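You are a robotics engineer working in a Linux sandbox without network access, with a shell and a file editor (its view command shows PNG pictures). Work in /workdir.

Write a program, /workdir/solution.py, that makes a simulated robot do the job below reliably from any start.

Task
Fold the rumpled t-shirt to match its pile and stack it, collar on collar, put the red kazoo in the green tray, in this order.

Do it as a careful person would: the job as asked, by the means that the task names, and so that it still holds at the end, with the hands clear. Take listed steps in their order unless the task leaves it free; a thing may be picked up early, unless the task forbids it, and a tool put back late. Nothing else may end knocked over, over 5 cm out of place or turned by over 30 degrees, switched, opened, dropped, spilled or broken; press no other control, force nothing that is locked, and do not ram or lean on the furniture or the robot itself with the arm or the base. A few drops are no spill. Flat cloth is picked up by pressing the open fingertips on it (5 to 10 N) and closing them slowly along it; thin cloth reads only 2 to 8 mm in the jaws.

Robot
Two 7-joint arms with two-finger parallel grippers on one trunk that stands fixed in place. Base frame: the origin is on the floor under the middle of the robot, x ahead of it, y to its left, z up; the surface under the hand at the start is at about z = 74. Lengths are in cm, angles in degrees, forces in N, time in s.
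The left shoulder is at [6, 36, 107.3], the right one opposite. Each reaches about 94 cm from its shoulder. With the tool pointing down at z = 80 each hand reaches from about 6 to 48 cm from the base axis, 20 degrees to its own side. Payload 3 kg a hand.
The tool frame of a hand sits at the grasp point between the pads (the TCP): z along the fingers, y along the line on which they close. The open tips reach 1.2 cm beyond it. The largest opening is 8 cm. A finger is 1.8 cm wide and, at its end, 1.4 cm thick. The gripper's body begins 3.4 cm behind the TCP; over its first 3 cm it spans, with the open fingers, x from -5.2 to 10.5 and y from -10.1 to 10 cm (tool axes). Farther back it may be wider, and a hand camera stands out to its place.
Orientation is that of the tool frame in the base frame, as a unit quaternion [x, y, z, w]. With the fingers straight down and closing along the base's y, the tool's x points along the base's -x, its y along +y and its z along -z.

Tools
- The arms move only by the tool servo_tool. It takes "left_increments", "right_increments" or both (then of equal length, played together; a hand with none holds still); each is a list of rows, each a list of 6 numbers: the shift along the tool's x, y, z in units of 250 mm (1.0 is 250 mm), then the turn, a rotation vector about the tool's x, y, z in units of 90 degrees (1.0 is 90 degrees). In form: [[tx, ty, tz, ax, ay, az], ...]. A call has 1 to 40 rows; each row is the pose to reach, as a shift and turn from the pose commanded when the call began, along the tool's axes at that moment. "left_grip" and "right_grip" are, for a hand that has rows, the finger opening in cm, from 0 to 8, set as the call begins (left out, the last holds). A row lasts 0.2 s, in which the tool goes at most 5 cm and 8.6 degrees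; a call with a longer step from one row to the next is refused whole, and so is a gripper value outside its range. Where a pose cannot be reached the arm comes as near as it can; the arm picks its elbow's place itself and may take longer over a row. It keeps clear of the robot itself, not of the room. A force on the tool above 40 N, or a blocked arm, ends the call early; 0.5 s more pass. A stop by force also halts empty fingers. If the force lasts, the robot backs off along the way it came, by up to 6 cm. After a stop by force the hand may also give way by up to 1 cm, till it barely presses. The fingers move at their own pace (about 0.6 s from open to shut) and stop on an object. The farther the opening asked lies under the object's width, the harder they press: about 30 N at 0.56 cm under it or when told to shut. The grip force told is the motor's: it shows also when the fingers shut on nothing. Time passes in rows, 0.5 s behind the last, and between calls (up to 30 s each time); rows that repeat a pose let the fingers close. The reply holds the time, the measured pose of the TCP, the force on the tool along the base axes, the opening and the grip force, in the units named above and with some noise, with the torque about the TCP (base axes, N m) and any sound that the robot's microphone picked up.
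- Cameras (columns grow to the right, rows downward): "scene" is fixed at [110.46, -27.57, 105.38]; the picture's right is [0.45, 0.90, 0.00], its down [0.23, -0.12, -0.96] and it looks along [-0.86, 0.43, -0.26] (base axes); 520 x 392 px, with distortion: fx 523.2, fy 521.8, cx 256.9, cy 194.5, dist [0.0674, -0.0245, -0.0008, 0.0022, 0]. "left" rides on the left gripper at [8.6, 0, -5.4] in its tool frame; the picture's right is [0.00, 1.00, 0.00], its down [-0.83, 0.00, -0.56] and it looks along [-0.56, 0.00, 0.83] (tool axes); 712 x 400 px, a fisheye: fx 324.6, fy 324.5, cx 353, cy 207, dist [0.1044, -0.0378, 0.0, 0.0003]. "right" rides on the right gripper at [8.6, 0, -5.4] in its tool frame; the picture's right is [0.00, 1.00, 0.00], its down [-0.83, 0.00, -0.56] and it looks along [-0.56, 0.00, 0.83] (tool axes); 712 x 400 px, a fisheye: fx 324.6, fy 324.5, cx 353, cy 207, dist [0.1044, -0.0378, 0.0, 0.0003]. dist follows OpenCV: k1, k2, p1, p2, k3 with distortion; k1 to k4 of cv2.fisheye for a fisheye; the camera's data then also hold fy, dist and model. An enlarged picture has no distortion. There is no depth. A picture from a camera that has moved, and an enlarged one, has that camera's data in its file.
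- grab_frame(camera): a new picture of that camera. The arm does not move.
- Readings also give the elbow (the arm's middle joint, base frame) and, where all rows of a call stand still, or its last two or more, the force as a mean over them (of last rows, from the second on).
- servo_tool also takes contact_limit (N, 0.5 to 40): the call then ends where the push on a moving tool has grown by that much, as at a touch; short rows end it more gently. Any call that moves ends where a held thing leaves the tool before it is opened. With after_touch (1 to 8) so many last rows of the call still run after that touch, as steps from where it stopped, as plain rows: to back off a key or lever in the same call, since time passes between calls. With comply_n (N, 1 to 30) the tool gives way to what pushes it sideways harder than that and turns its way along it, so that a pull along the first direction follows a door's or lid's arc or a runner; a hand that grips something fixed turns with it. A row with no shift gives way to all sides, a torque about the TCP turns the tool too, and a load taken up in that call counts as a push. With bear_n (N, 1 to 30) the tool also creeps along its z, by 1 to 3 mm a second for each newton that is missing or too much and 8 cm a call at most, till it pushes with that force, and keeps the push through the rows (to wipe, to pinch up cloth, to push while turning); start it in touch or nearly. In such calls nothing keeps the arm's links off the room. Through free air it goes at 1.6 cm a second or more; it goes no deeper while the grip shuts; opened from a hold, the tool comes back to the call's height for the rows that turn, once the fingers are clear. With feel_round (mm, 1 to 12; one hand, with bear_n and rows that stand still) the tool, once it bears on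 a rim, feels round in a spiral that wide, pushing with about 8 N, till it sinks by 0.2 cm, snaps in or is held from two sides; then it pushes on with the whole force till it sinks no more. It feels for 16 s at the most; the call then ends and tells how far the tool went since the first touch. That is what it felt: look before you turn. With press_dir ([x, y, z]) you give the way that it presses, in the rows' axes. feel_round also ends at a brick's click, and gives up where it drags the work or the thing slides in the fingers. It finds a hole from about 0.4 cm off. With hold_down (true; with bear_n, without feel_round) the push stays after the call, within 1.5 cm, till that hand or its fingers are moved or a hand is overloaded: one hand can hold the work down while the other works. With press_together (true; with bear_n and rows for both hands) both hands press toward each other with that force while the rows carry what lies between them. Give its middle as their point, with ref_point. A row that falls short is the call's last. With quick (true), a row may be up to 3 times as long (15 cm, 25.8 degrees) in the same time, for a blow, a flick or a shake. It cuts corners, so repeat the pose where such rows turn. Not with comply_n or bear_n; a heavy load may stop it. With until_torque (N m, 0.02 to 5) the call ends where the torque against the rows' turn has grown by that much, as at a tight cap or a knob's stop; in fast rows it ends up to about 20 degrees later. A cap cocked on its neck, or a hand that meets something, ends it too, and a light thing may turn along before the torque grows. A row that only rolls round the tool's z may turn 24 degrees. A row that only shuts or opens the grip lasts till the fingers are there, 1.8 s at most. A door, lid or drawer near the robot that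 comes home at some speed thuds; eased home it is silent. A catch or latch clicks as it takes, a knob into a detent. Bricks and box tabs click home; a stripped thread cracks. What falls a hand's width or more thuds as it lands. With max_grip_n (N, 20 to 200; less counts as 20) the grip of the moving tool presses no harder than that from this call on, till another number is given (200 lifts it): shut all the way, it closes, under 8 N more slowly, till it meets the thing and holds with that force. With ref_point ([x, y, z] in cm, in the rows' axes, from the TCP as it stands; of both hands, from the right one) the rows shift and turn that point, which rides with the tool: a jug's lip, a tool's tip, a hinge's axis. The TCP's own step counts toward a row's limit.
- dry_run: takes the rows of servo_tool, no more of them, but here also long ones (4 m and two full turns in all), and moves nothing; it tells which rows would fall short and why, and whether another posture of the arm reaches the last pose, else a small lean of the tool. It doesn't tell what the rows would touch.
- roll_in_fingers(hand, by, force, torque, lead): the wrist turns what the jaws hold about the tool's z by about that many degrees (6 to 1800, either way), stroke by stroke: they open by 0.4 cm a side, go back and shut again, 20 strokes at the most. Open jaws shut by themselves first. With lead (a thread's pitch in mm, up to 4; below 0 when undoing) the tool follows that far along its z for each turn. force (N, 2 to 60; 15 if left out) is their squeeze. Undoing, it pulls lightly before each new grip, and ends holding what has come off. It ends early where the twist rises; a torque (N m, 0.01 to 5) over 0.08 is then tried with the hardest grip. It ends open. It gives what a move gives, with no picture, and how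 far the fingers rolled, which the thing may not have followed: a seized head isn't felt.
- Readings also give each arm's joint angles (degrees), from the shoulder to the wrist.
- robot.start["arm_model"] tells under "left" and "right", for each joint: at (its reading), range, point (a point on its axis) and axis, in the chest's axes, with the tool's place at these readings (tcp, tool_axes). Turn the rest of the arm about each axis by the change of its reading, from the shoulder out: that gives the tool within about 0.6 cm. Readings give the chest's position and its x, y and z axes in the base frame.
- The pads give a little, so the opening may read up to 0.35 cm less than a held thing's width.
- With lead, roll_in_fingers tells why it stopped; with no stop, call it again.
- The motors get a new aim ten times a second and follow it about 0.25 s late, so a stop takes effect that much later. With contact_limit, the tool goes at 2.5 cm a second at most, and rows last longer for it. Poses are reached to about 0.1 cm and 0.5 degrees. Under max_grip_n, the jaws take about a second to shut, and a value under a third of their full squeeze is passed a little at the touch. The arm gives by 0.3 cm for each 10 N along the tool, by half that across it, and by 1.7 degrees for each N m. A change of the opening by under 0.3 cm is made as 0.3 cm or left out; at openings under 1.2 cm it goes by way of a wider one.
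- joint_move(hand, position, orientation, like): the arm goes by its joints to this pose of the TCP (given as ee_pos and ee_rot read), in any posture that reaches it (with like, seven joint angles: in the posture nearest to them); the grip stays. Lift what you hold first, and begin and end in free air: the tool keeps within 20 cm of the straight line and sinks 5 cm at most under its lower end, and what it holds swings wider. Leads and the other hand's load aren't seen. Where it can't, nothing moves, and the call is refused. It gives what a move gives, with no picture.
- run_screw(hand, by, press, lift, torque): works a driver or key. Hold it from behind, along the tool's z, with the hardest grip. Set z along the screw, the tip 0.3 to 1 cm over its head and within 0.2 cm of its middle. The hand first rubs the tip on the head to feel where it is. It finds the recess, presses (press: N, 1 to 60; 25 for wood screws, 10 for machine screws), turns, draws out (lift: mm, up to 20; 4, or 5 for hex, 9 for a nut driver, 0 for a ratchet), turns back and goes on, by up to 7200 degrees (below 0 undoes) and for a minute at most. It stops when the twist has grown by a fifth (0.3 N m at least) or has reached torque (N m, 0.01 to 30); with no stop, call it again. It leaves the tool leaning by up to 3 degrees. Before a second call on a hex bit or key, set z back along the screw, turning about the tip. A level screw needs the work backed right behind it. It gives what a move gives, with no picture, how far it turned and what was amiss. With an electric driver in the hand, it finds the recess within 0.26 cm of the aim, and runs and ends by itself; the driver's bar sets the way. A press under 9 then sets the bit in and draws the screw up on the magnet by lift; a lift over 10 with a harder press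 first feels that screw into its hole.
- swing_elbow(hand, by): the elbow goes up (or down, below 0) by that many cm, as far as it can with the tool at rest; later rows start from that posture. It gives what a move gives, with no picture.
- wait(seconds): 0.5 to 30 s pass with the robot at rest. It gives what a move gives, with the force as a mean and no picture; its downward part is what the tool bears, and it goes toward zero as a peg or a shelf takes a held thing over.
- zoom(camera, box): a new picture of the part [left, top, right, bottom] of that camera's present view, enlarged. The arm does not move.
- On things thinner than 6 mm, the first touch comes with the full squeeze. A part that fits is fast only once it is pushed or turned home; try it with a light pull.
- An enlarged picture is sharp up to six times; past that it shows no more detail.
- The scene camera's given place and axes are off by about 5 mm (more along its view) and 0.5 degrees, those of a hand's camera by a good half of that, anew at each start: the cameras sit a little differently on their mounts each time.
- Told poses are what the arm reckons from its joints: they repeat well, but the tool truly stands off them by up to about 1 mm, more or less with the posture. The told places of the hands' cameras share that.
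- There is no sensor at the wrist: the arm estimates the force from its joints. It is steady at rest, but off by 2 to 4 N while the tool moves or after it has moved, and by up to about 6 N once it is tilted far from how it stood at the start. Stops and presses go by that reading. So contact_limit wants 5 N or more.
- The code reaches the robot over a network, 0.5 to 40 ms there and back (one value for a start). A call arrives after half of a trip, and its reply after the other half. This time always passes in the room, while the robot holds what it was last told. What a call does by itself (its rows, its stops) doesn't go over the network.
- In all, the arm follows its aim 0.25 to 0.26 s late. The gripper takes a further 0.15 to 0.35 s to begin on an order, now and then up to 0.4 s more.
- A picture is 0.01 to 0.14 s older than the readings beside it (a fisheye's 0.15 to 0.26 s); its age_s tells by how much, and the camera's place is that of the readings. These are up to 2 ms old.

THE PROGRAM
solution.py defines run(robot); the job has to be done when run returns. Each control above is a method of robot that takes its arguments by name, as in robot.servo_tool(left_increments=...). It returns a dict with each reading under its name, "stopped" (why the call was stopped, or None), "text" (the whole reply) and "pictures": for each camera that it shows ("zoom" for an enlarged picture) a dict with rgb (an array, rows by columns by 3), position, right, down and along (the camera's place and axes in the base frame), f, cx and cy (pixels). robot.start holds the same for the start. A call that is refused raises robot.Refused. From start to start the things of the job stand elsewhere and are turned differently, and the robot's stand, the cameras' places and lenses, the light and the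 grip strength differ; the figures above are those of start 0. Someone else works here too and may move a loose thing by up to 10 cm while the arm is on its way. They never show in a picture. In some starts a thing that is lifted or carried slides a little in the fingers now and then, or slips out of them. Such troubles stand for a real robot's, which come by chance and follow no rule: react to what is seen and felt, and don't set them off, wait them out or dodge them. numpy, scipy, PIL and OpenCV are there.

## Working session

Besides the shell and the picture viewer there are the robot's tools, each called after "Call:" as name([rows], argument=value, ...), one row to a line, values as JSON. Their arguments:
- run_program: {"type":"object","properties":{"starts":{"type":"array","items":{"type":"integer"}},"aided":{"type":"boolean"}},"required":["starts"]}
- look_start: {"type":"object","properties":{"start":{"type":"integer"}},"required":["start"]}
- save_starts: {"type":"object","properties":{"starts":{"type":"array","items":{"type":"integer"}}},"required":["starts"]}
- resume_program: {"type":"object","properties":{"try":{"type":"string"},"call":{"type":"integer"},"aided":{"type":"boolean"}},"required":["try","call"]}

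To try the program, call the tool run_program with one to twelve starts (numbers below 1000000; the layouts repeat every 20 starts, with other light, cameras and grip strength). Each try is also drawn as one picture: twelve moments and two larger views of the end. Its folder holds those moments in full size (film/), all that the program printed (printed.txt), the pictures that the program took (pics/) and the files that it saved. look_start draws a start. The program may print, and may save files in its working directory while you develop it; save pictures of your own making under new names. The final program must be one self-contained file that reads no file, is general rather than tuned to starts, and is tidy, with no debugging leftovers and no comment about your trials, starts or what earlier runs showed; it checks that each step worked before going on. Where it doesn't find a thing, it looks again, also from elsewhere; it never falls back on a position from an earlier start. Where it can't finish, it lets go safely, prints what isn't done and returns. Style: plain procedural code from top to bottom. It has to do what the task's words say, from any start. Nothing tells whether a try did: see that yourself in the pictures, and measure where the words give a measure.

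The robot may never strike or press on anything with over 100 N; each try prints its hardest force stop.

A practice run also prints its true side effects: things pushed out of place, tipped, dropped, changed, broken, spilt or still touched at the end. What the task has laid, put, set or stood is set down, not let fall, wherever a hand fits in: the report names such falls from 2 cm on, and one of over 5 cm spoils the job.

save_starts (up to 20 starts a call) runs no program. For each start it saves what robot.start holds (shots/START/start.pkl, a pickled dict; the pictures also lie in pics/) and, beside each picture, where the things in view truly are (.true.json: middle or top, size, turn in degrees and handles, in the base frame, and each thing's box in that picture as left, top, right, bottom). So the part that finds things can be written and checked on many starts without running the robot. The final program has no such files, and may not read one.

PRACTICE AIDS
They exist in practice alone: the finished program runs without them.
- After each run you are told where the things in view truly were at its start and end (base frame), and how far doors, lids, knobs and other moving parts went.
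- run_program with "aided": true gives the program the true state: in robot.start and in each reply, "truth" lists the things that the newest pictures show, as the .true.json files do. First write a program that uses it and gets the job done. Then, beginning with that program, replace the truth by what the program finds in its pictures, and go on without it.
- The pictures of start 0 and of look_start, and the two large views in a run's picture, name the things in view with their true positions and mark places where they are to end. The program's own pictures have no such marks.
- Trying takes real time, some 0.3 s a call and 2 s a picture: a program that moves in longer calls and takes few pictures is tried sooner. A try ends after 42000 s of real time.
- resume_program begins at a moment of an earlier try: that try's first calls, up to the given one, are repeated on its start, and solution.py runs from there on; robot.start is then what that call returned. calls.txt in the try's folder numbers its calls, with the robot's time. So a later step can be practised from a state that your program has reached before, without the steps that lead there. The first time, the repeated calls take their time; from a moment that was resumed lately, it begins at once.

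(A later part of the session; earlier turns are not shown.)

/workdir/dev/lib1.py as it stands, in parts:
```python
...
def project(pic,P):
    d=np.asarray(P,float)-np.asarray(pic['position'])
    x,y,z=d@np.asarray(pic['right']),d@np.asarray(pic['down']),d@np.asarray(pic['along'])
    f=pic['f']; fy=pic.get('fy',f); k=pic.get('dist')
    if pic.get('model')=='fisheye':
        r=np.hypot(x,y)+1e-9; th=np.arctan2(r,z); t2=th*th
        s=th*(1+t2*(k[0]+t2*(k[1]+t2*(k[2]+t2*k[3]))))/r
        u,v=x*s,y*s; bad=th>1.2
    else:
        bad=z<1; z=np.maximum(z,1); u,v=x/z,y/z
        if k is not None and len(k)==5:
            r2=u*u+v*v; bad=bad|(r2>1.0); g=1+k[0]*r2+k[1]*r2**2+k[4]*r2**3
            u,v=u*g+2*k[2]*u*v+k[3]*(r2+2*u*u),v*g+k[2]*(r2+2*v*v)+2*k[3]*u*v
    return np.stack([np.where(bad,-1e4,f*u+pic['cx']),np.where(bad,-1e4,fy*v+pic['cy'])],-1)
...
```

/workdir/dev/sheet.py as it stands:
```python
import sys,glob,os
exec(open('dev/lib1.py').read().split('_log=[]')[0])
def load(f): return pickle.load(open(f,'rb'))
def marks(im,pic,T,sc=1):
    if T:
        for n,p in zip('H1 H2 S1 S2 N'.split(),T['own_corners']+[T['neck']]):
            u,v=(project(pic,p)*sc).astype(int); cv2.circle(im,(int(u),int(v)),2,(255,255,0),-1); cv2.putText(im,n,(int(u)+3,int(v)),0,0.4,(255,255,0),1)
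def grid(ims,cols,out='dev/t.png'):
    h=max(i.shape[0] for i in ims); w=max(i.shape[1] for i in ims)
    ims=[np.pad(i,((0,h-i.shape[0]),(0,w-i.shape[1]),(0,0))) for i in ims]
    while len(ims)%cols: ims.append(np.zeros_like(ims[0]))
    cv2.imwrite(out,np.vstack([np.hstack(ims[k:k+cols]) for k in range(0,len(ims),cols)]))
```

View /workdir/dev/t.png

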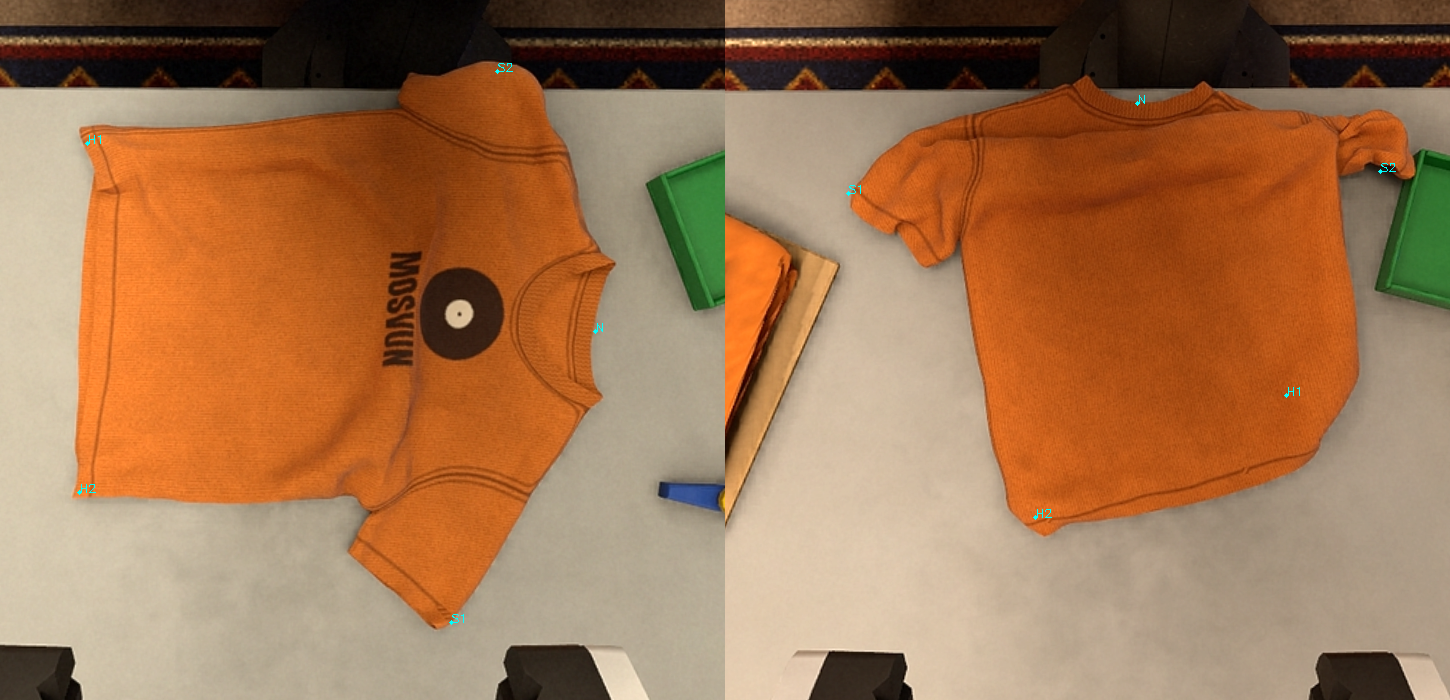

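View /workdir/dev/t2.png

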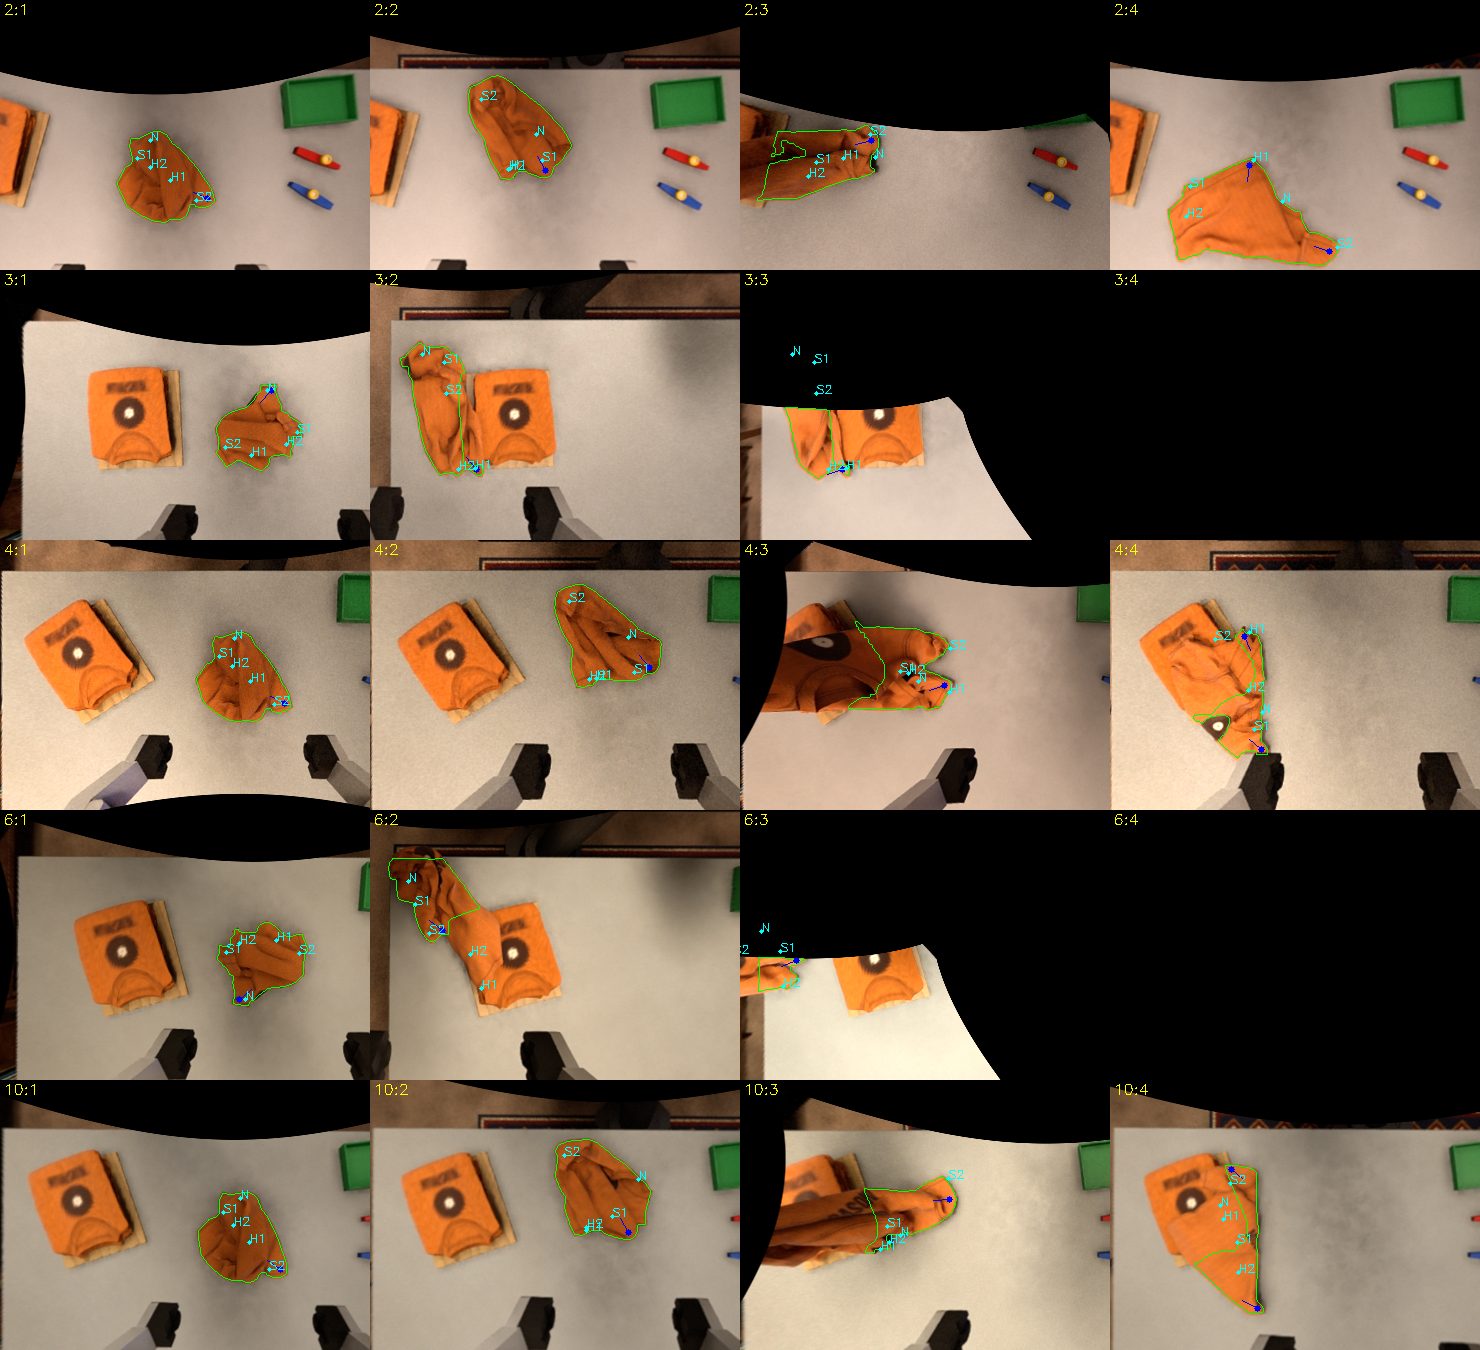

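```bash
cd /workdir && cat > dev/v2.py <<'E'
exec(open('dev/sheet.py').read())
ims=[]
for tag in ('hang1','hang2'):
  for i in (0,7,11,14,1,2,4,5,8,10):
    p,T,st=load(glob.glob(f'runs/006_start{i}/p*_l{tag}.pkl')[0])
    c=st['right'][:3]; d=c-p['position']; d[2]=0; d/=np.linalg.norm(d); e=np.array([d[1],-d[0],0])
    Z,U=np.meshgrid(np.arange(140,74,-0.2),np.arange(-17,17,0.2),indexing='ij')
    P=np.array([c[0],c[1],0])+U[...,None]*e+Z[...,None]*np.array([0,0,1])
    uv=project(p,P).astype(np.float32)
    im=np.clip(cv2.remap(p['rgb'],uv[...,0],uv[...,1],cv2.INTER_LINEAR)[:,:,::-1]*1.6,0,255).astype(np.uint8).copy()
    for n,q in zip('H1 H2 S1 S2 N'.split(),T['own_corners']+[T['neck']]):
        k=(int(((np.array(q)-c)@e+17)/.2),int((140-q[2])/.2)); cv2.circle(im,k,2,(255,255,0),-1); cv2.putText(im,n,k,0,0.4,(255,255,0),1)
    cv2.putText(im,f'{i}',(3,14),0,0.5,(0,255,255),1)
    ims.append(im)
grid(ims,10)
E
python3 dev/v2.py; for i in 4 10; do echo == $i; grep -v TRUTH runs/006_start$i/log.txt | sed -e 's/real [0-9]* //' -e 's/ e\[[^]]*\],[0-9.]*//g' | cut -c1-260 | sed -n 15,19p; done; grep -h -o "stopped in row.*" runs/006*/log.txt | sed 's/row [0-9]*//' | cut -c1-150 | sort | uniq -c;  grep -h -o "\['.*" runs/006*/log.txt | cut -c1-200 | sort | uniq -c | sort -rn | head
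```

```text
== 4
[18] t=38.5 n17 l:[53.7, 4.9, 108.0] F[0.6, 0.6, -2.5] g8.0/0.1 r:[53.8, -33.0, 98.0] F[2.1, 1.1, 0.5] g0.43/42.3  
[21] t=40.2 n12 l:[55.8, -17.6, 86.6] F[-0.3, 0.3, -0.9] g4.0/0.1  
[22] t=41.6 n6 l:[55.8, -17.4, 75.3] F[-0.8, 0.4, 2.0] g0.94/2.8 stopped in row 5 (left hand): the force on the tool passed its limit at 40 N (the readings are from after the stop); the commanded 
[23] t=45.0 n9 l:[45.7, 8.0, 115.9] F[-0.5, 0.2, 0.1] g0.0/0.2 r:[45.8, -30.1, 115.9] F[1.2, 0.8, 1.1] g0.44/42.2  
[24] t=51.1 n14 l:[45.7, 22.0, 115.8] F[-0.8, -0.9, 0.2] g0.0/0.1 r:[45.8, -44.1, 115.9] F[1.1, 1.3, 1.1] g0.44/41.8  
== 10
[20] t=36.5 n4 l:[49.8, -20.4, 75.6] F[0.0, -0.1, 3.5] g0.8/5.0  
[21] t=39.0 n9 l:[50.0, 7.2, 116.0] F[-0.5, -0.2, -0.9] g0.0/22.2 r:[50.0, -30.8, 116.0] F[-0.1, -1.0, -0.3] g0.42/31.4 stopped in row 9 (left hand): the held thing left the tool; the commanded pose is now the measured one 
[22] t=45.2 n15 l:[50.0, 21.1, 116.0] F[-0.1, -0.8, -0.7] g0.0/22.6 r:[50.0, -44.9, 116.0] F[0.1, -0.1, -0.7] g0.42/31.9  
stretched 66.0
[26] t=48.8 n15 l:[76.0, 11.2, 77.5] F[-0.6, 1.1, -0.2] g0.0/22.4 r:[76.0, -34.9, 77.6] F[0.4, -1.4, -0.4] g0.42/32.1  
      6 stopped in  (left hand): the force on the tool changed by as much as was asked; the commanded pose now lies on the row's line 
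      1 stopped in  (left hand): the force on the tool passed its limit at 40 N (the readings are from after the stop); the commande 
      1 stopped in  (left hand): the force on the tool passed its limit at 40 N (the readings are from after the stop); the commanded 
      1 stopped in  (left hand): the held thing left the tool; the commanded pose is now the measured one 
      9 stopped in  (right hand): the force on the tool changed by as much as was asked; the commanded pose now lies on the row's lin 
      2 stopped in  (right hand): the force on the tool passed its limit at 40 N (the readings are from after the stop); the commande 
```

View /workdir/dev/t.png

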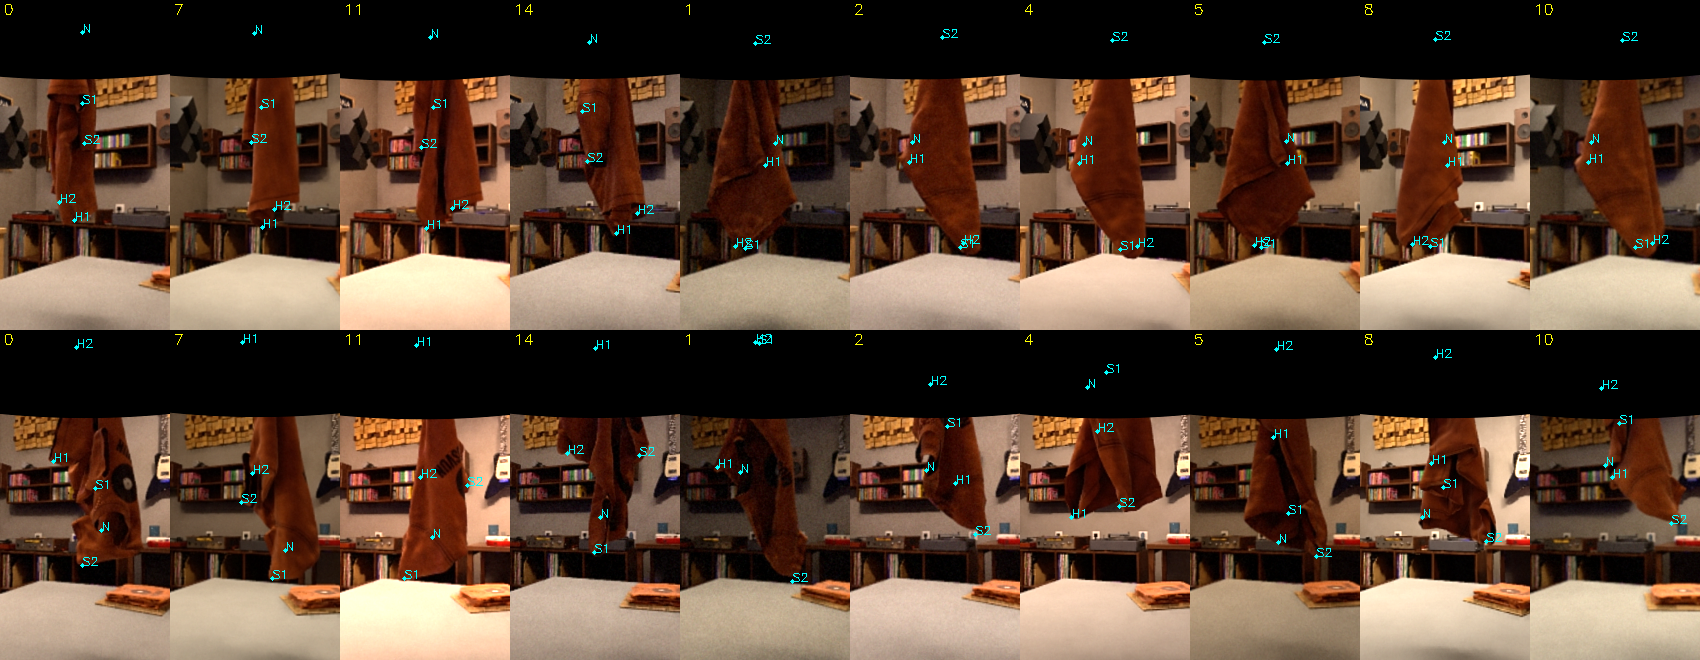

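```bash
cd /workdir; ls; ls dev runs | head -80; cat dev/lib1.py
```

```text
dev
pics
runs
shots
solution.py
start0
dev:
e1.py
e2.py
e3.py
lib0.py
lib1.py
m_left.png
m_right.png
m_scene.png
mk.sh
mock0.py
mont.py
sheet.py
t.png
t2.png
v1.py
v2.py

runs:
002_start3
003_start0
004_start1
004_start2
004_start3
004_start8
005_start0
005_start1
005_start10
005_start11
005_start14
005_start2
005_start3
005_start4
005_start5
005_start6
005_start7
005_start8
006_start0
006_start1
006_start10
006_start11
006_start14
006_start2
006_start3
006_start4
006_start5
006_start6
006_start7
006_start8
import time, pickle, os
import numpy as np, cv2
from scipy.spatial.transform import Rotation as Rot
cv2.setNumThreads(1)
TZ=74.0
class S: pass
R0=Rot.from_quat([0,1,0,0])
SH={'left':np.array([6,36,107.3]),'right':np.array([6,-36,107.3])}
def init(robot):
    S.robot=robot; S.r=robot.start; S.last=robot.start; S.n=0; S.cmd={}; S.st={}; S.k=0
    S.id=int(os.getcwd().split('start')[-1].split('_')[0])
    for h in SH:
        S.cmd[h]=pose(h); S.st[h]=np.r_[S.cmd[h][0],0,0]
def pose(h):
    return np.array(S.r[h+'_ee_pos'],float), Rot.from_quat(S.r[h+'_ee_rot'])
def ori(yaw=0,pitch=0):
    return Rot.from_euler('ZY',[yaw,pitch],degrees=True)*R0
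def wrist_dist(h,p,z):
    d=p-20.7*z-SH[h]; a=d@z
    return np.hypot(a,np.sqrt(max(d@d-a*a,0))-8.8)
def full(h,s):
    p=s[:3]; R=ori(s[3],s[4]); z=R.apply([0,0,1])
    if wrist_dist(h,p,z)>68:
        u=p-SH[h]; ax=np.array([u[1],-u[0],0]); ax/=np.linalg.norm(ax)
        ts=np.radians(np.arange(0,70,2.0)); Z=Rot.from_rotvec(ts[:,None]*ax).apply(z)
        w=np.array([wrist_dist(h,p,q) for q in Z]); k=np.argmin(w)
        t=np.interp(-68,-w[:k+1],ts[:k+1])
        R=Rot.from_rotvec(t*ax)*R
    return p,R
def go(grip=None,step=4.8,hold=0,wait=0,left=None,right=None,**kw):
    """way points [x,y,z,yaw,pitch,(step)]"""
    W={h:[np.array(w,float) for w in (v if isinstance(v[0],(list,tuple,np.ndarray)) else [v])] for h,v in (('left',left),('right',right)) if v is not None}
    P={h:[S.cmd[h]]*wait for h in W}; cur={h:S.st[h] for h in W}; prev={h:S.cmd[h] for h in W}
    big=step>5 or any(len(w)>5 and w[5]>5 for h in W for w in W[h])
    for k in range(max(len(v) for v in W.values())):
        tg={h:W[h][min(k,len(W[h])-1)] for h in W}
        st=min([t[5] for t in tg.values() if len(t)>5] or [step]); amax=20 if st>5 else 8.3
        tg={h:t[:5] for h,t in tg.items()}
        n=max(1,int(np.ceil(max(np.linalg.norm(tg[h][:3]-cur[h][:3])/st for h in W))))
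        for _ in range(40):
            seg={h:[full(h,cur[h]+(tg[h]-cur[h])*i/n) for i in range(1,n+1)] for h in W}
            worst=max(np.degrees((a[1].inv()*b[1]).magnitude()) for h in W for a,b in zip([prev[h]]+seg[h],seg[h]))
            if worst<=amax: break
            n+=1
        for h in W: P[h]+=seg[h]; prev[h]=seg[h][-1]
        cur=tg
    for h in W: P[h]+=[P[h][-1]]*hold
    if big: kw['quick']=True
    n=len(P[next(iter(P))])
    for a in range(0,n,40):
        args={}
        for h in P:
            p0,R=S.cmd[h]; Ri=R.inv()
            args[h+'_increments']=[[float(v) for v in np.r_[Ri.apply(p-p0)/25,(Ri*Q).as_rotvec(degrees=True)/90]] for p,Q in P[h][a:a+40]]
            g=grip.get(h) if isinstance(grip,dict) else grip
            if g is not None: args[h+'_grip']=g
        t=time.time()
        r=S.robot.servo_tool(**args,**kw); S.r=r; S.n+=1
        out=[]
        for h in P:
            c=P[h][a:a+40][-1]; m=pose(h); e=m[0]-c[0]; ea=np.degrees((c[1].inv()*m[1]).magnitude())
            out.append(f"{h[0]}:{np.round(m[0],1).tolist()} e{np.round(e,2).tolist()},{ea:.1f} F{r[h+'_ft_force']} g{r[h+'_finger_gap']}/{r[h+'_finger_force']}")
            S.st[h]=cur[h].copy()
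            if r['stopped'] or np.linalg.norm(e)>1.5 or ea>4:
                S.cmd[h]=m; S.st[h][:3]=m[0]
                if ea>4:
                    x=m[1].apply([0,1,0]); z=m[1].apply([0,0,1]); yaw=np.degrees(np.arctan2(-x[0],x[1]))
                    S.st[h][3]=yaw; S.st[h][4]=-np.degrees(np.arcsin(z[:2]@unit(yaw)))
            else: S.cmd[h]=c
        print(f"[{S.n}] t={r['time_s']} n{min(40,n-a)} real {time.time()-t:.0f}",' '.join(out),(r['stopped'] or '')[:130],[l for l in r['text'].split('\n') if ':' not in l or l.startswith('sound')] or '',flush=True)
        if r['stopped']: break
    return r
def unit(a): return np.array([np.cos(np.radians(a)),np.sin(np.radians(a))])
def ang(v): return np.degrees(np.arctan2(v[1],v[0]))
def wrap(a,m=180): return (a+m/2)%m-m/2
def keep(pic,tag):
    S.k+=1
    pickle.dump((pic,truth(),{h:S.st[h].copy() for h in SH}),open(f'p{S.k:02d}_{tag}.pkl','wb'))
def grab(c,tag=''):
    r=S.robot.grab_frame(camera=c); S.n+=1; S.last=r
    keep(r['pictures'][c],c[0]+tag)
    return r['pictures'][c]
def zoom(c,box,tag=''):
    r=S.robot.zoom(camera=c,box=[int(b) for b in box]); S.n+=1; S.last=r
    keep(r['pictures']['zoom'],'z'+tag)
    return r['pictures']['zoom']
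def truth(name='orange t-shirt'):
    for x in S.last.get('truth') or []:
        if x['name']==name and 'centre' in x: return x
def tell(tag):
    T=truth()
    if T: print('  TRUTH',tag,'H',T['own_corners'][:2],'S',T['own_corners'][2:],'N',T['neck'],'open',T['lies_open'],'top',T['top_z'],flush=True)
def project(pic,P):
    d=np.asarray(P,float)-np.asarray(pic['position'])
    x,y,z=d@np.asarray(pic['right']),d@np.asarray(pic['down']),d@np.asarray(pic['along'])
    f=pic['f']; fy=pic.get('fy',f); k=pic.get('dist')
    if pic.get('model')=='fisheye':
        r=np.hypot(x,y)+1e-9; th=np.arctan2(r,z); t2=th*th
        s=th*(1+t2*(k[0]+t2*(k[1]+t2*(k[2]+t2*k[3]))))/r
        u,v=x*s,y*s; bad=th>1.2
    else:
        bad=z<1; z=np.maximum(z,1); u,v=x/z,y/z
        if k is not None and len(k)==5:
            r2=u*u+v*v; bad=bad|(r2>1.0); g=1+k[0]*r2+k[1]*r2**2+k[4]*r2**3
            u,v=u*g+2*k[2]*u*v+k[3]*(r2+2*u*u),v*g+k[2]*(r2+2*v*v)+2*k[3]*u*v
    return np.stack([np.where(bad,-1e4,f*u+pic['cx']),np.where(bad,-1e4,fy*v+pic['cy'])],-1)
X0,Y0,RES=15,-100,0.25
GX,GY=np.meshgrid(np.arange(X0,105,RES),np.arange(Y0,60,RES),indexing='ij')
def ortho(pic,z=TZ+0.4):
    uv=project(pic,np.stack([GX,GY,np.full_like(GX,z)],-1)).astype(np.float32)
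    return cv2.remap(pic['rgb'],uv[...,0],uv[...,1],cv2.INTER_LINEAR)
def px(p): return (int(round((p[1]-Y0)/RES)),int(round((p[0]-X0)/RES)))
def balance(pic):
    a=pic['rgb'][::4,::4].reshape(-1,3).astype(float); mx=a.max(1); mn=a.min(1)
    g=a[(mn>0.62*mx)&(mx>45)]
    return np.median(g,0)
def orange(im,w):
    a=cv2.GaussianBlur(im,(0,0),0.7).astype(np.float32)/w.astype(np.float32); r=a[...,0]+1e-3
    return (a[...,1]/r<0.68)&(a[...,1]/r>0.3)&(a[...,2]/r<0.42)&(a[...,2]<0.75*a[...,1])&(r>0.2)
def blob(m,near):
    m=cv2.morphologyEx(m.astype(np.uint8),cv2.MORPH_OPEN,np.ones((3,3)))
    m=cv2.morphologyEx(m,cv2.MORPH_CLOSE,np.ones((5,5)))
    n,lab,st,ce=cv2.connectedComponentsWithStats(m)
    c=np.array(px(near)); k=1+np.argmax([st[i,4]/(1+(np.linalg.norm(ce[i]-c)*RES/12)**2) for i in range(1,n)])
    cs,_=cv2.findContours((lab==k).astype(np.uint8),cv2.RETR_EXTERNAL,cv2.CHAIN_APPROX_NONE)
    o=np.zeros_like(m); cv2.drawContours(o,cs,-1,1,-1)
    return o>0
_log=[]
def print(*a,**k):
    if not _log: _log.append(open('log.txt','w'))
    _log[0].write(' '.join(str(x) for x in a)+'\n'); _log[0].flush()
def parts(m,least):
    n,lab,st,ce=cv2.connectedComponentsWithStats(m.astype(np.uint8)); out=[]
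    for i in np.argsort(-st[1:,4])+1:
        if st[i,4]*RES*RES<least: break
        cs,_=cv2.findContours((lab==i).astype(np.uint8),cv2.RETR_EXTERNAL,cv2.CHAIN_APPROX_NONE)
        o=np.zeros(m.shape,np.uint8); cv2.drawContours(o,cs,-1,1,-1); out.append(o>0)
    return out
def survey(p):
    w=balance(p); im=ortho(p); a=cv2.GaussianBlur(im,(0,0),0.7)/w
    grey=(a.min(2)>0.75*a.max(2))&(a.min(2)>0.4)
    g=parts(cv2.morphologyEx(grey.astype(np.uint8),cv2.MORPH_OPEN,np.ones((9,9))),500)[0]
    table=np.zeros(g.shape,np.uint8); cv2.fillConvexPoly(table,cv2.convexHull(cv2.findNonZero(g.astype(np.uint8))),1)
    table=cv2.erode(table,np.ones((3,3)))>0
    o=parts(orange(im,w)&table,150)
    def rectness(m):
        r=cv2.minAreaRect(cv2.findNonZero(m.astype(np.uint8))); return m.sum()/(r[1][0]*r[1][1])
    o.sort(key=rectness); heap,pile=o[0],o[-1]
    sat=(a.min(2)<0.6*a.max(2))&(cv2.erode(table.astype(np.uint8),np.ones((19,19)))>0)&(a.max(2)>0.2)
    rest=sat&~(cv2.dilate((heap|pile).astype(np.uint8),np.ones((33,33)))>0)
    rest=np.any(parts(rest,6),0)
    return table,heap,pile,rest
```

```bash
cd /workdir; cat dev/e3.py; cat dev/mk.sh; cat dev/mock0.py; cat dev/sheet.py
```

```text
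def shirt(pic,near):
    im=ortho(pic); m=blob(orange(im,balance(pic))&S.free,near)
    return im,m,np.c_[GX[m],GY[m]]
def tip_of(P,d,inset=1.8):
    s=P@d; e=P[np.argmax(s)]
    near=P[np.linalg.norm(P-e,axis=1)<4.0]; u=near.mean(0)-e; u/=np.linalg.norm(u)
    return e+u*inset,u
def mark(im,m,pts,tag):
    im=np.clip(im[:,:,::-1]*1.4,0,255).astype(np.uint8).copy()
    cs,_=cv2.findContours(m.astype(np.uint8),cv2.RETR_EXTERNAL,cv2.CHAIN_APPROX_NONE); cv2.drawContours(im,cs,-1,(0,255,0),1)
    for p,u in pts: cv2.circle(im,px(p),3,(255,0,0),-1); cv2.line(im,px(p),px(p+4*u),(255,0,0),1)
    T=truth()
    if T:
        for n,p in zip('H1 H2 S1 S2 N'.split(),T['own_corners']+[T['neck']]):
            cv2.circle(im,px(p),2,(255,255,0),-1); cv2.putText(im,n,px(p),0,0.4,(255,255,0),1)
    cv2.imwrite(f'm_{tag}.png',im)
def descend(pts,w):
    y={h:wrap(ang(u)) for h,(p,u) in pts.items()}
    r=go(grip=w,**{h:[[*p,83,y[h],0,9],[*p,78.5,y[h],0,4],[*p,76.3,y[h],0,2],[*p,75.3,y[h],0,0.6]] for h,(p,u) in pts.items()},hold=1)
    z={h:75.3 if r['stopped'] else 75.3-np.clip((7-r[h+'_ft_force'][2])*0.03,-0.5,0.3) for h in pts}
    if r['stopped']: z={h:min(S.st[h][2],77) for h in pts}
    kw={'max_grip_n':60} if S.slow else {}
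    go(grip=0,**{h:[*S.st[h][:2],z[h],y[h],0] for h in pts},hold=6 if S.slow else 3,**kw)
def hang(h,xy,z,other):
    s=S.st[h]; o='left' if h=='right' else 'right'
    go(**{h:[[s[0],s[1],s[2]+6,s[3],0,3],[(s[0]+xy[0])/2,(s[1]+xy[1])/2,105,s[3]/2,0,8],[*xy,z-6,0,0,8],[*xy,z,0,0,3]],o:[S.st[o],S.st[o]*0.35+other*0.65,other]})
    if S.shake:
        go(**{h:[[*xy,z-10,0,0,14],[*xy,z-10,0,0,14],[*xy,z,0,0,14],[*xy,z,0,0,14]]*2})
def run(robot):
    init(robot)
    c=np.array([52,-14]); i=S.id
    S.shake=i in (0,1,2,3,4,6,8,11); S.slow=i in (1,3,5,7); w=4 if i%4<2 else 5.5
    print('variant shake',S.shake,'slow',S.slow,'w',w)
    go(right=[c[0],c[1],120,0,30],left=[38,38,108,0,0],step=8,hold=3)
    p=grab('right','survey'); tell('start')
    table,heap,pile,rest=survey(p)
    yp=GY[pile].max()+2; yk=GY[rest].min()+1.5; yc=(yp+yk)/2; xc=GX[table].min()+26
    S.free=table&~(cv2.dilate(pile.astype(np.uint8),np.ones((9,9)))>0)&~(cv2.dilate(rest.astype(np.uint8),np.ones((5,5)))>0)
    print('centre',xc,yc,yk-yp); c=np.array([GX[heap].mean(),GY[heap].mean()])
    go(right=[c[0]+4,c[1],108,0,34],step=8,hold=3)
    p=grab('right','heap'); im,m,P=shirt(p,c); c=P.mean(0)
    e=P[np.argmax(np.linalg.norm(P-c,axis=1))]; t=tip_of(P,(e-c)/np.linalg.norm(e-c)); mark(im,m,[t],'1')
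    descend({'right':t},w)
    eye=np.array([xc-16,yc+46,103,-68,-45])
    hang('right',[xc+10,yc+6],134,eye)
    grab('left','hang1'); tell('hang1')
    a=np.array([xc+10,yc+6]); d=np.array([-0.85,-0.53]); b=a+d*31
    go(right=[[*(a-d*5),124,0,0],[*b,92,0,0],[*b,78,0,0]])
    go(grip=6,wait=2,right=[[*b,88,0,0,6],[xc+2,yc,116,0,30,9]],hold=2)
    p=grab('right','lay1'); tell('lay1'); im,m,P=shirt(p,[xc,yc])
    t=tip_of(P,-d); mark(im,m,[t],'2')
    descend({'right':t},w)
    hang('right',[xc,yc+10],138,eye+[0,4,0,0,0])
    grab('left','hang2'); tell('hang2')
    go(right=[[xc,yc+10,130,0,0],[xc,yc-22,98,0,0]],left=[[xc-10,yc+40,105,-40,-10],[xc,yc+16,108,0,20]],hold=1)
    p=grab('left','lay2'); tell('lay2'); im,m,P=shirt(p,[xc,yc]); grab('scene','lay2')
    t=tip_of(P,np.array([0,1.])); mark(im,m,[t],'3')
    descend({'left':t},w)
    s=S.st['left']; x=xc-8
    go(left=[[s[0],s[1],s[2]+6,s[3],0,3],[x,yc+19,116,-90,0,7]],right=[S.st['right'],[x,yc-19,116,90,0]])
    go(left=[x,yc+33,116,-90,0],right=[x,yc-33,116,90,0],step=1,contact_limit=5)
    half=(S.st['left'][1]-S.st['right'][1])/2; print('stretched',2*half); half-=1.5
    if S.shake:
        go(**{h:[[x,yc+k*half,z,-90*k,0,14] for z in (116,126,126,116,116,126,126,116,116)] for h,k in (('left',1),('right',-1))})
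    grab('scene','diag'); grab('left','diag'); grab('right','diag'); tell('diag')
    h2=min(half,23)
    go(**{h:[[xc-17,yc+k*half,108,-90*k,0],[xc+13,yc+k*half,84,-90*k,0],[xc+18,yc+k*h2,77.5,-90*k,0]] for h,k in (('left',1),('right',-1))})
    go(grip=6,wait=2,right=[[xc+18,yc-h2-2,90,90,0,6],[xc+2,yc,122,0,30,9]],left=[[xc+18,yc+h2+2,90,-90,0,6],[xc-5,yc+42,108,0,0,9]],hold=2)
    p=grab('right','lay3'); tell('lay3'); im,m,P=shirt(p,[xc,yc]); u,v=project(p,[*P.mean(0),74]); zoom('right',np.clip([u-190,v-190,u+190,v+190],0,[712,400,712,400]),'lay3')
    ta=tip_of(P,np.array([-1.,0])); side=1 if ta[0][1]<yc else -1
    tb=tip_of(P,np.array([0.4,side*0.9])); mark(im,m,[ta,tb],'4')
    pts={'left':tb,'right':ta} if side==1 else {'left':ta,'right':tb}
    descend(pts,w)
    D=np.linalg.norm(ta[0]-tb[0]); half=min(D/2,19)
    x=xc+8
    go(**{h:[[*S.st[h][:2],82,S.st[h][3],0,3],[x,yc+k*half,124,-90*k,0,7]] for h,k in (('left',1),('right',-1))})
    go(left=[x,yc+31,124,-90,0],right=[x,yc-31,124,90,0],step=1,contact_limit=5)
    half=(S.st['left'][1]-S.st['right'][1])/2; print('stretched',2*half,D); half-=1.2
    if S.shake:
        go(**{h:[[x,yc+k*half,z,-90*k,0,14] for z in (124,132,132,122,122,132,132,122,122)] for h,k in (('left',1),('right',-1))})
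    grab('scene','pair'); grab('left','pair'); grab('right','pair'); tell('pair')
    go(**{h:[[xc+22,yc+k*half,118,-90*k,0],[xc-17,yc+k*half,82,-90*k,0],[xc-21,yc+k*min(half,23),77,-90*k,0]] for h,k in (('left',1),('right',-1))})
    go(grip=6,wait=2,right=[[*S.st['right'][:2],90,90,0,6],[xc+2,yc,122,0,30,9]],left=[[*S.st['left'][:2],90,-90,0,6],[xc-5,yc+42,108,0,0,9]],hold=2)
    p=grab('right','lay4'); tell('lay4'); im,m,P=shirt(p,[xc,yc]); mark(im,m,[],'5'); u,v=project(p,[*P.mean(0),74]); zoom('right',np.clip([u-190,v-190,u+190,v+190],0,[712,400,712,400]),'lay4')
    grab('scene','end')
#!/bin/bash
cat "$@" > /workdir/solution.py
"""Kinematic mock: checks row limits and timing; pictures are a painted blob."""
import glob,sys,os,pickle,json,numpy as np,cv2
from scipy.spatial.transform import Rotation as Rot
n=int(sys.argv[1]); os.makedirs(f'/tmp/mock_start{n}',exist_ok=True); os.chdir(f'/tmp/mock_start{n}')
G={}; exec(open('/workdir/solution.py').read(),G)
class R:
    first=True
    class Refused(Exception): pass
    def __init__(s):
        s.start=pickle.load(open(f'/workdir/shots/{n}/start.pkl','rb')); s.t=0
        s.T=[t for c in ('scene','left','right') for t in json.load(open(f'/workdir/shots/{n}/pics/000_{c}.true.json'))['things']]
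        s.start['truth']=s.T
        s.p={h:(np.array(s.start[h+'_ee_pos']),Rot.from_quat(s.start[h+'_ee_rot'])) for h in ('left','right')}
    def rep(s):
        r=dict(stopped=None,text='a:b',time_s=round(s.t,1),truth=s.T,pictures={})
        for h,(p,Q) in s.p.items(): r.update({h+'_ee_pos':p.tolist(),h+'_ee_rot':Q.as_quat().tolist(),h+'_ft_force':[0,0,0],h+'_finger_gap':0.3,h+'_finger_force':1})
        return r
    def servo_tool(s,**k):
        for h in s.p:
            rows=k.get(h+'_increments')
            if rows is None: continue
            p0,Q0=s.p[h]; a=s.p[h]; m=3 if k.get('quick') else 1; assert len(rows)<=40
            for r in rows:
                b=(p0+Q0.apply(np.array(r[:3])*25),Q0*Rot.from_rotvec(np.array(r[3:])*90,degrees=True))
                assert np.linalg.norm(b[0]-a[0])<=5*m and np.degrees((a[1].inv()*b[1]).magnitude())<=8.6*m,(a,b)
                w=G['wrist_dist'](h,b[0],b[1].apply([0,0,1]))
                if w>70: print('   FAR',h,b[0].round(),round(w))
                a=b
            s.p[h]=a; N=len(rows)
        s.t+=N*0.2+0.5
        return s.rep()
    def grab_frame(s,camera):
        pic=dict(s.start['pictures'][camera])
        if camera!='scene':
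            p,Q=s.p[camera]; pic.update(position=p+Q.apply([8.6,0,-5.4]),right=Q.apply([0,1,0]),down=Q.apply([-.829,0,-.559]),along=Q.apply([-.559,0,.829]))
        im=np.full_like(pic['rgb'],120); c=np.array(s.T[0]['centre'] if 'own_corners' in s.T[0] else [54,-12,74]); c[2]=74
        cv2.fillPoly(im,[G['project'](pic,c+np.array([[12,14,0],[10,-9,0],[-14,-6,0],[-4,8,0]])).astype(np.int32)],(150,68,22))
        if s.first: s.first=False; pic=pickle.load(open(glob.glob(f'/workdir/runs/005_start{n}/p01*')[0],'rb'))[0]; im=pic['rgb']
        pic['rgb']=im; r=s.rep(); r['pictures']={camera:pic}; return r
    def zoom(s,camera,box):
        r=s.grab_frame(camera); r['pictures']['zoom']=r['pictures'][camera]; return r
G['run'](R())
import sys,glob,os
exec(open('dev/lib1.py').read().split('_log=[]')[0])
def load(f): return pickle.load(open(f,'rb'))
def marks(im,pic,T,sc=1):
    if T:
        for n,p in zip('H1 H2 S1 S2 N'.split(),T['own_corners']+[T['neck']]):
            u,v=(project(pic,p)*sc).astype(int); cv2.circle(im,(int(u),int(v)),2,(255,255,0),-1); cv2.putText(im,n,(int(u)+3,int(v)),0,0.4,(255,255,0),1)
def grid(ims,cols,out='dev/t.png'):
    h=max(i.shape[0] for i in ims); w=max(i.shape[1] for i in ims)
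    ims=[np.pad(i,((0,h-i.shape[0]),(0,w-i.shape[1]),(0,0))) for i in ims]
    while len(ims)%cols: ims.append(np.zeros_like(ims[0]))
    cv2.imwrite(out,np.vstack([np.hstack(ims[k:k+cols]) for k in range(0,len(ims),cols)]))
```

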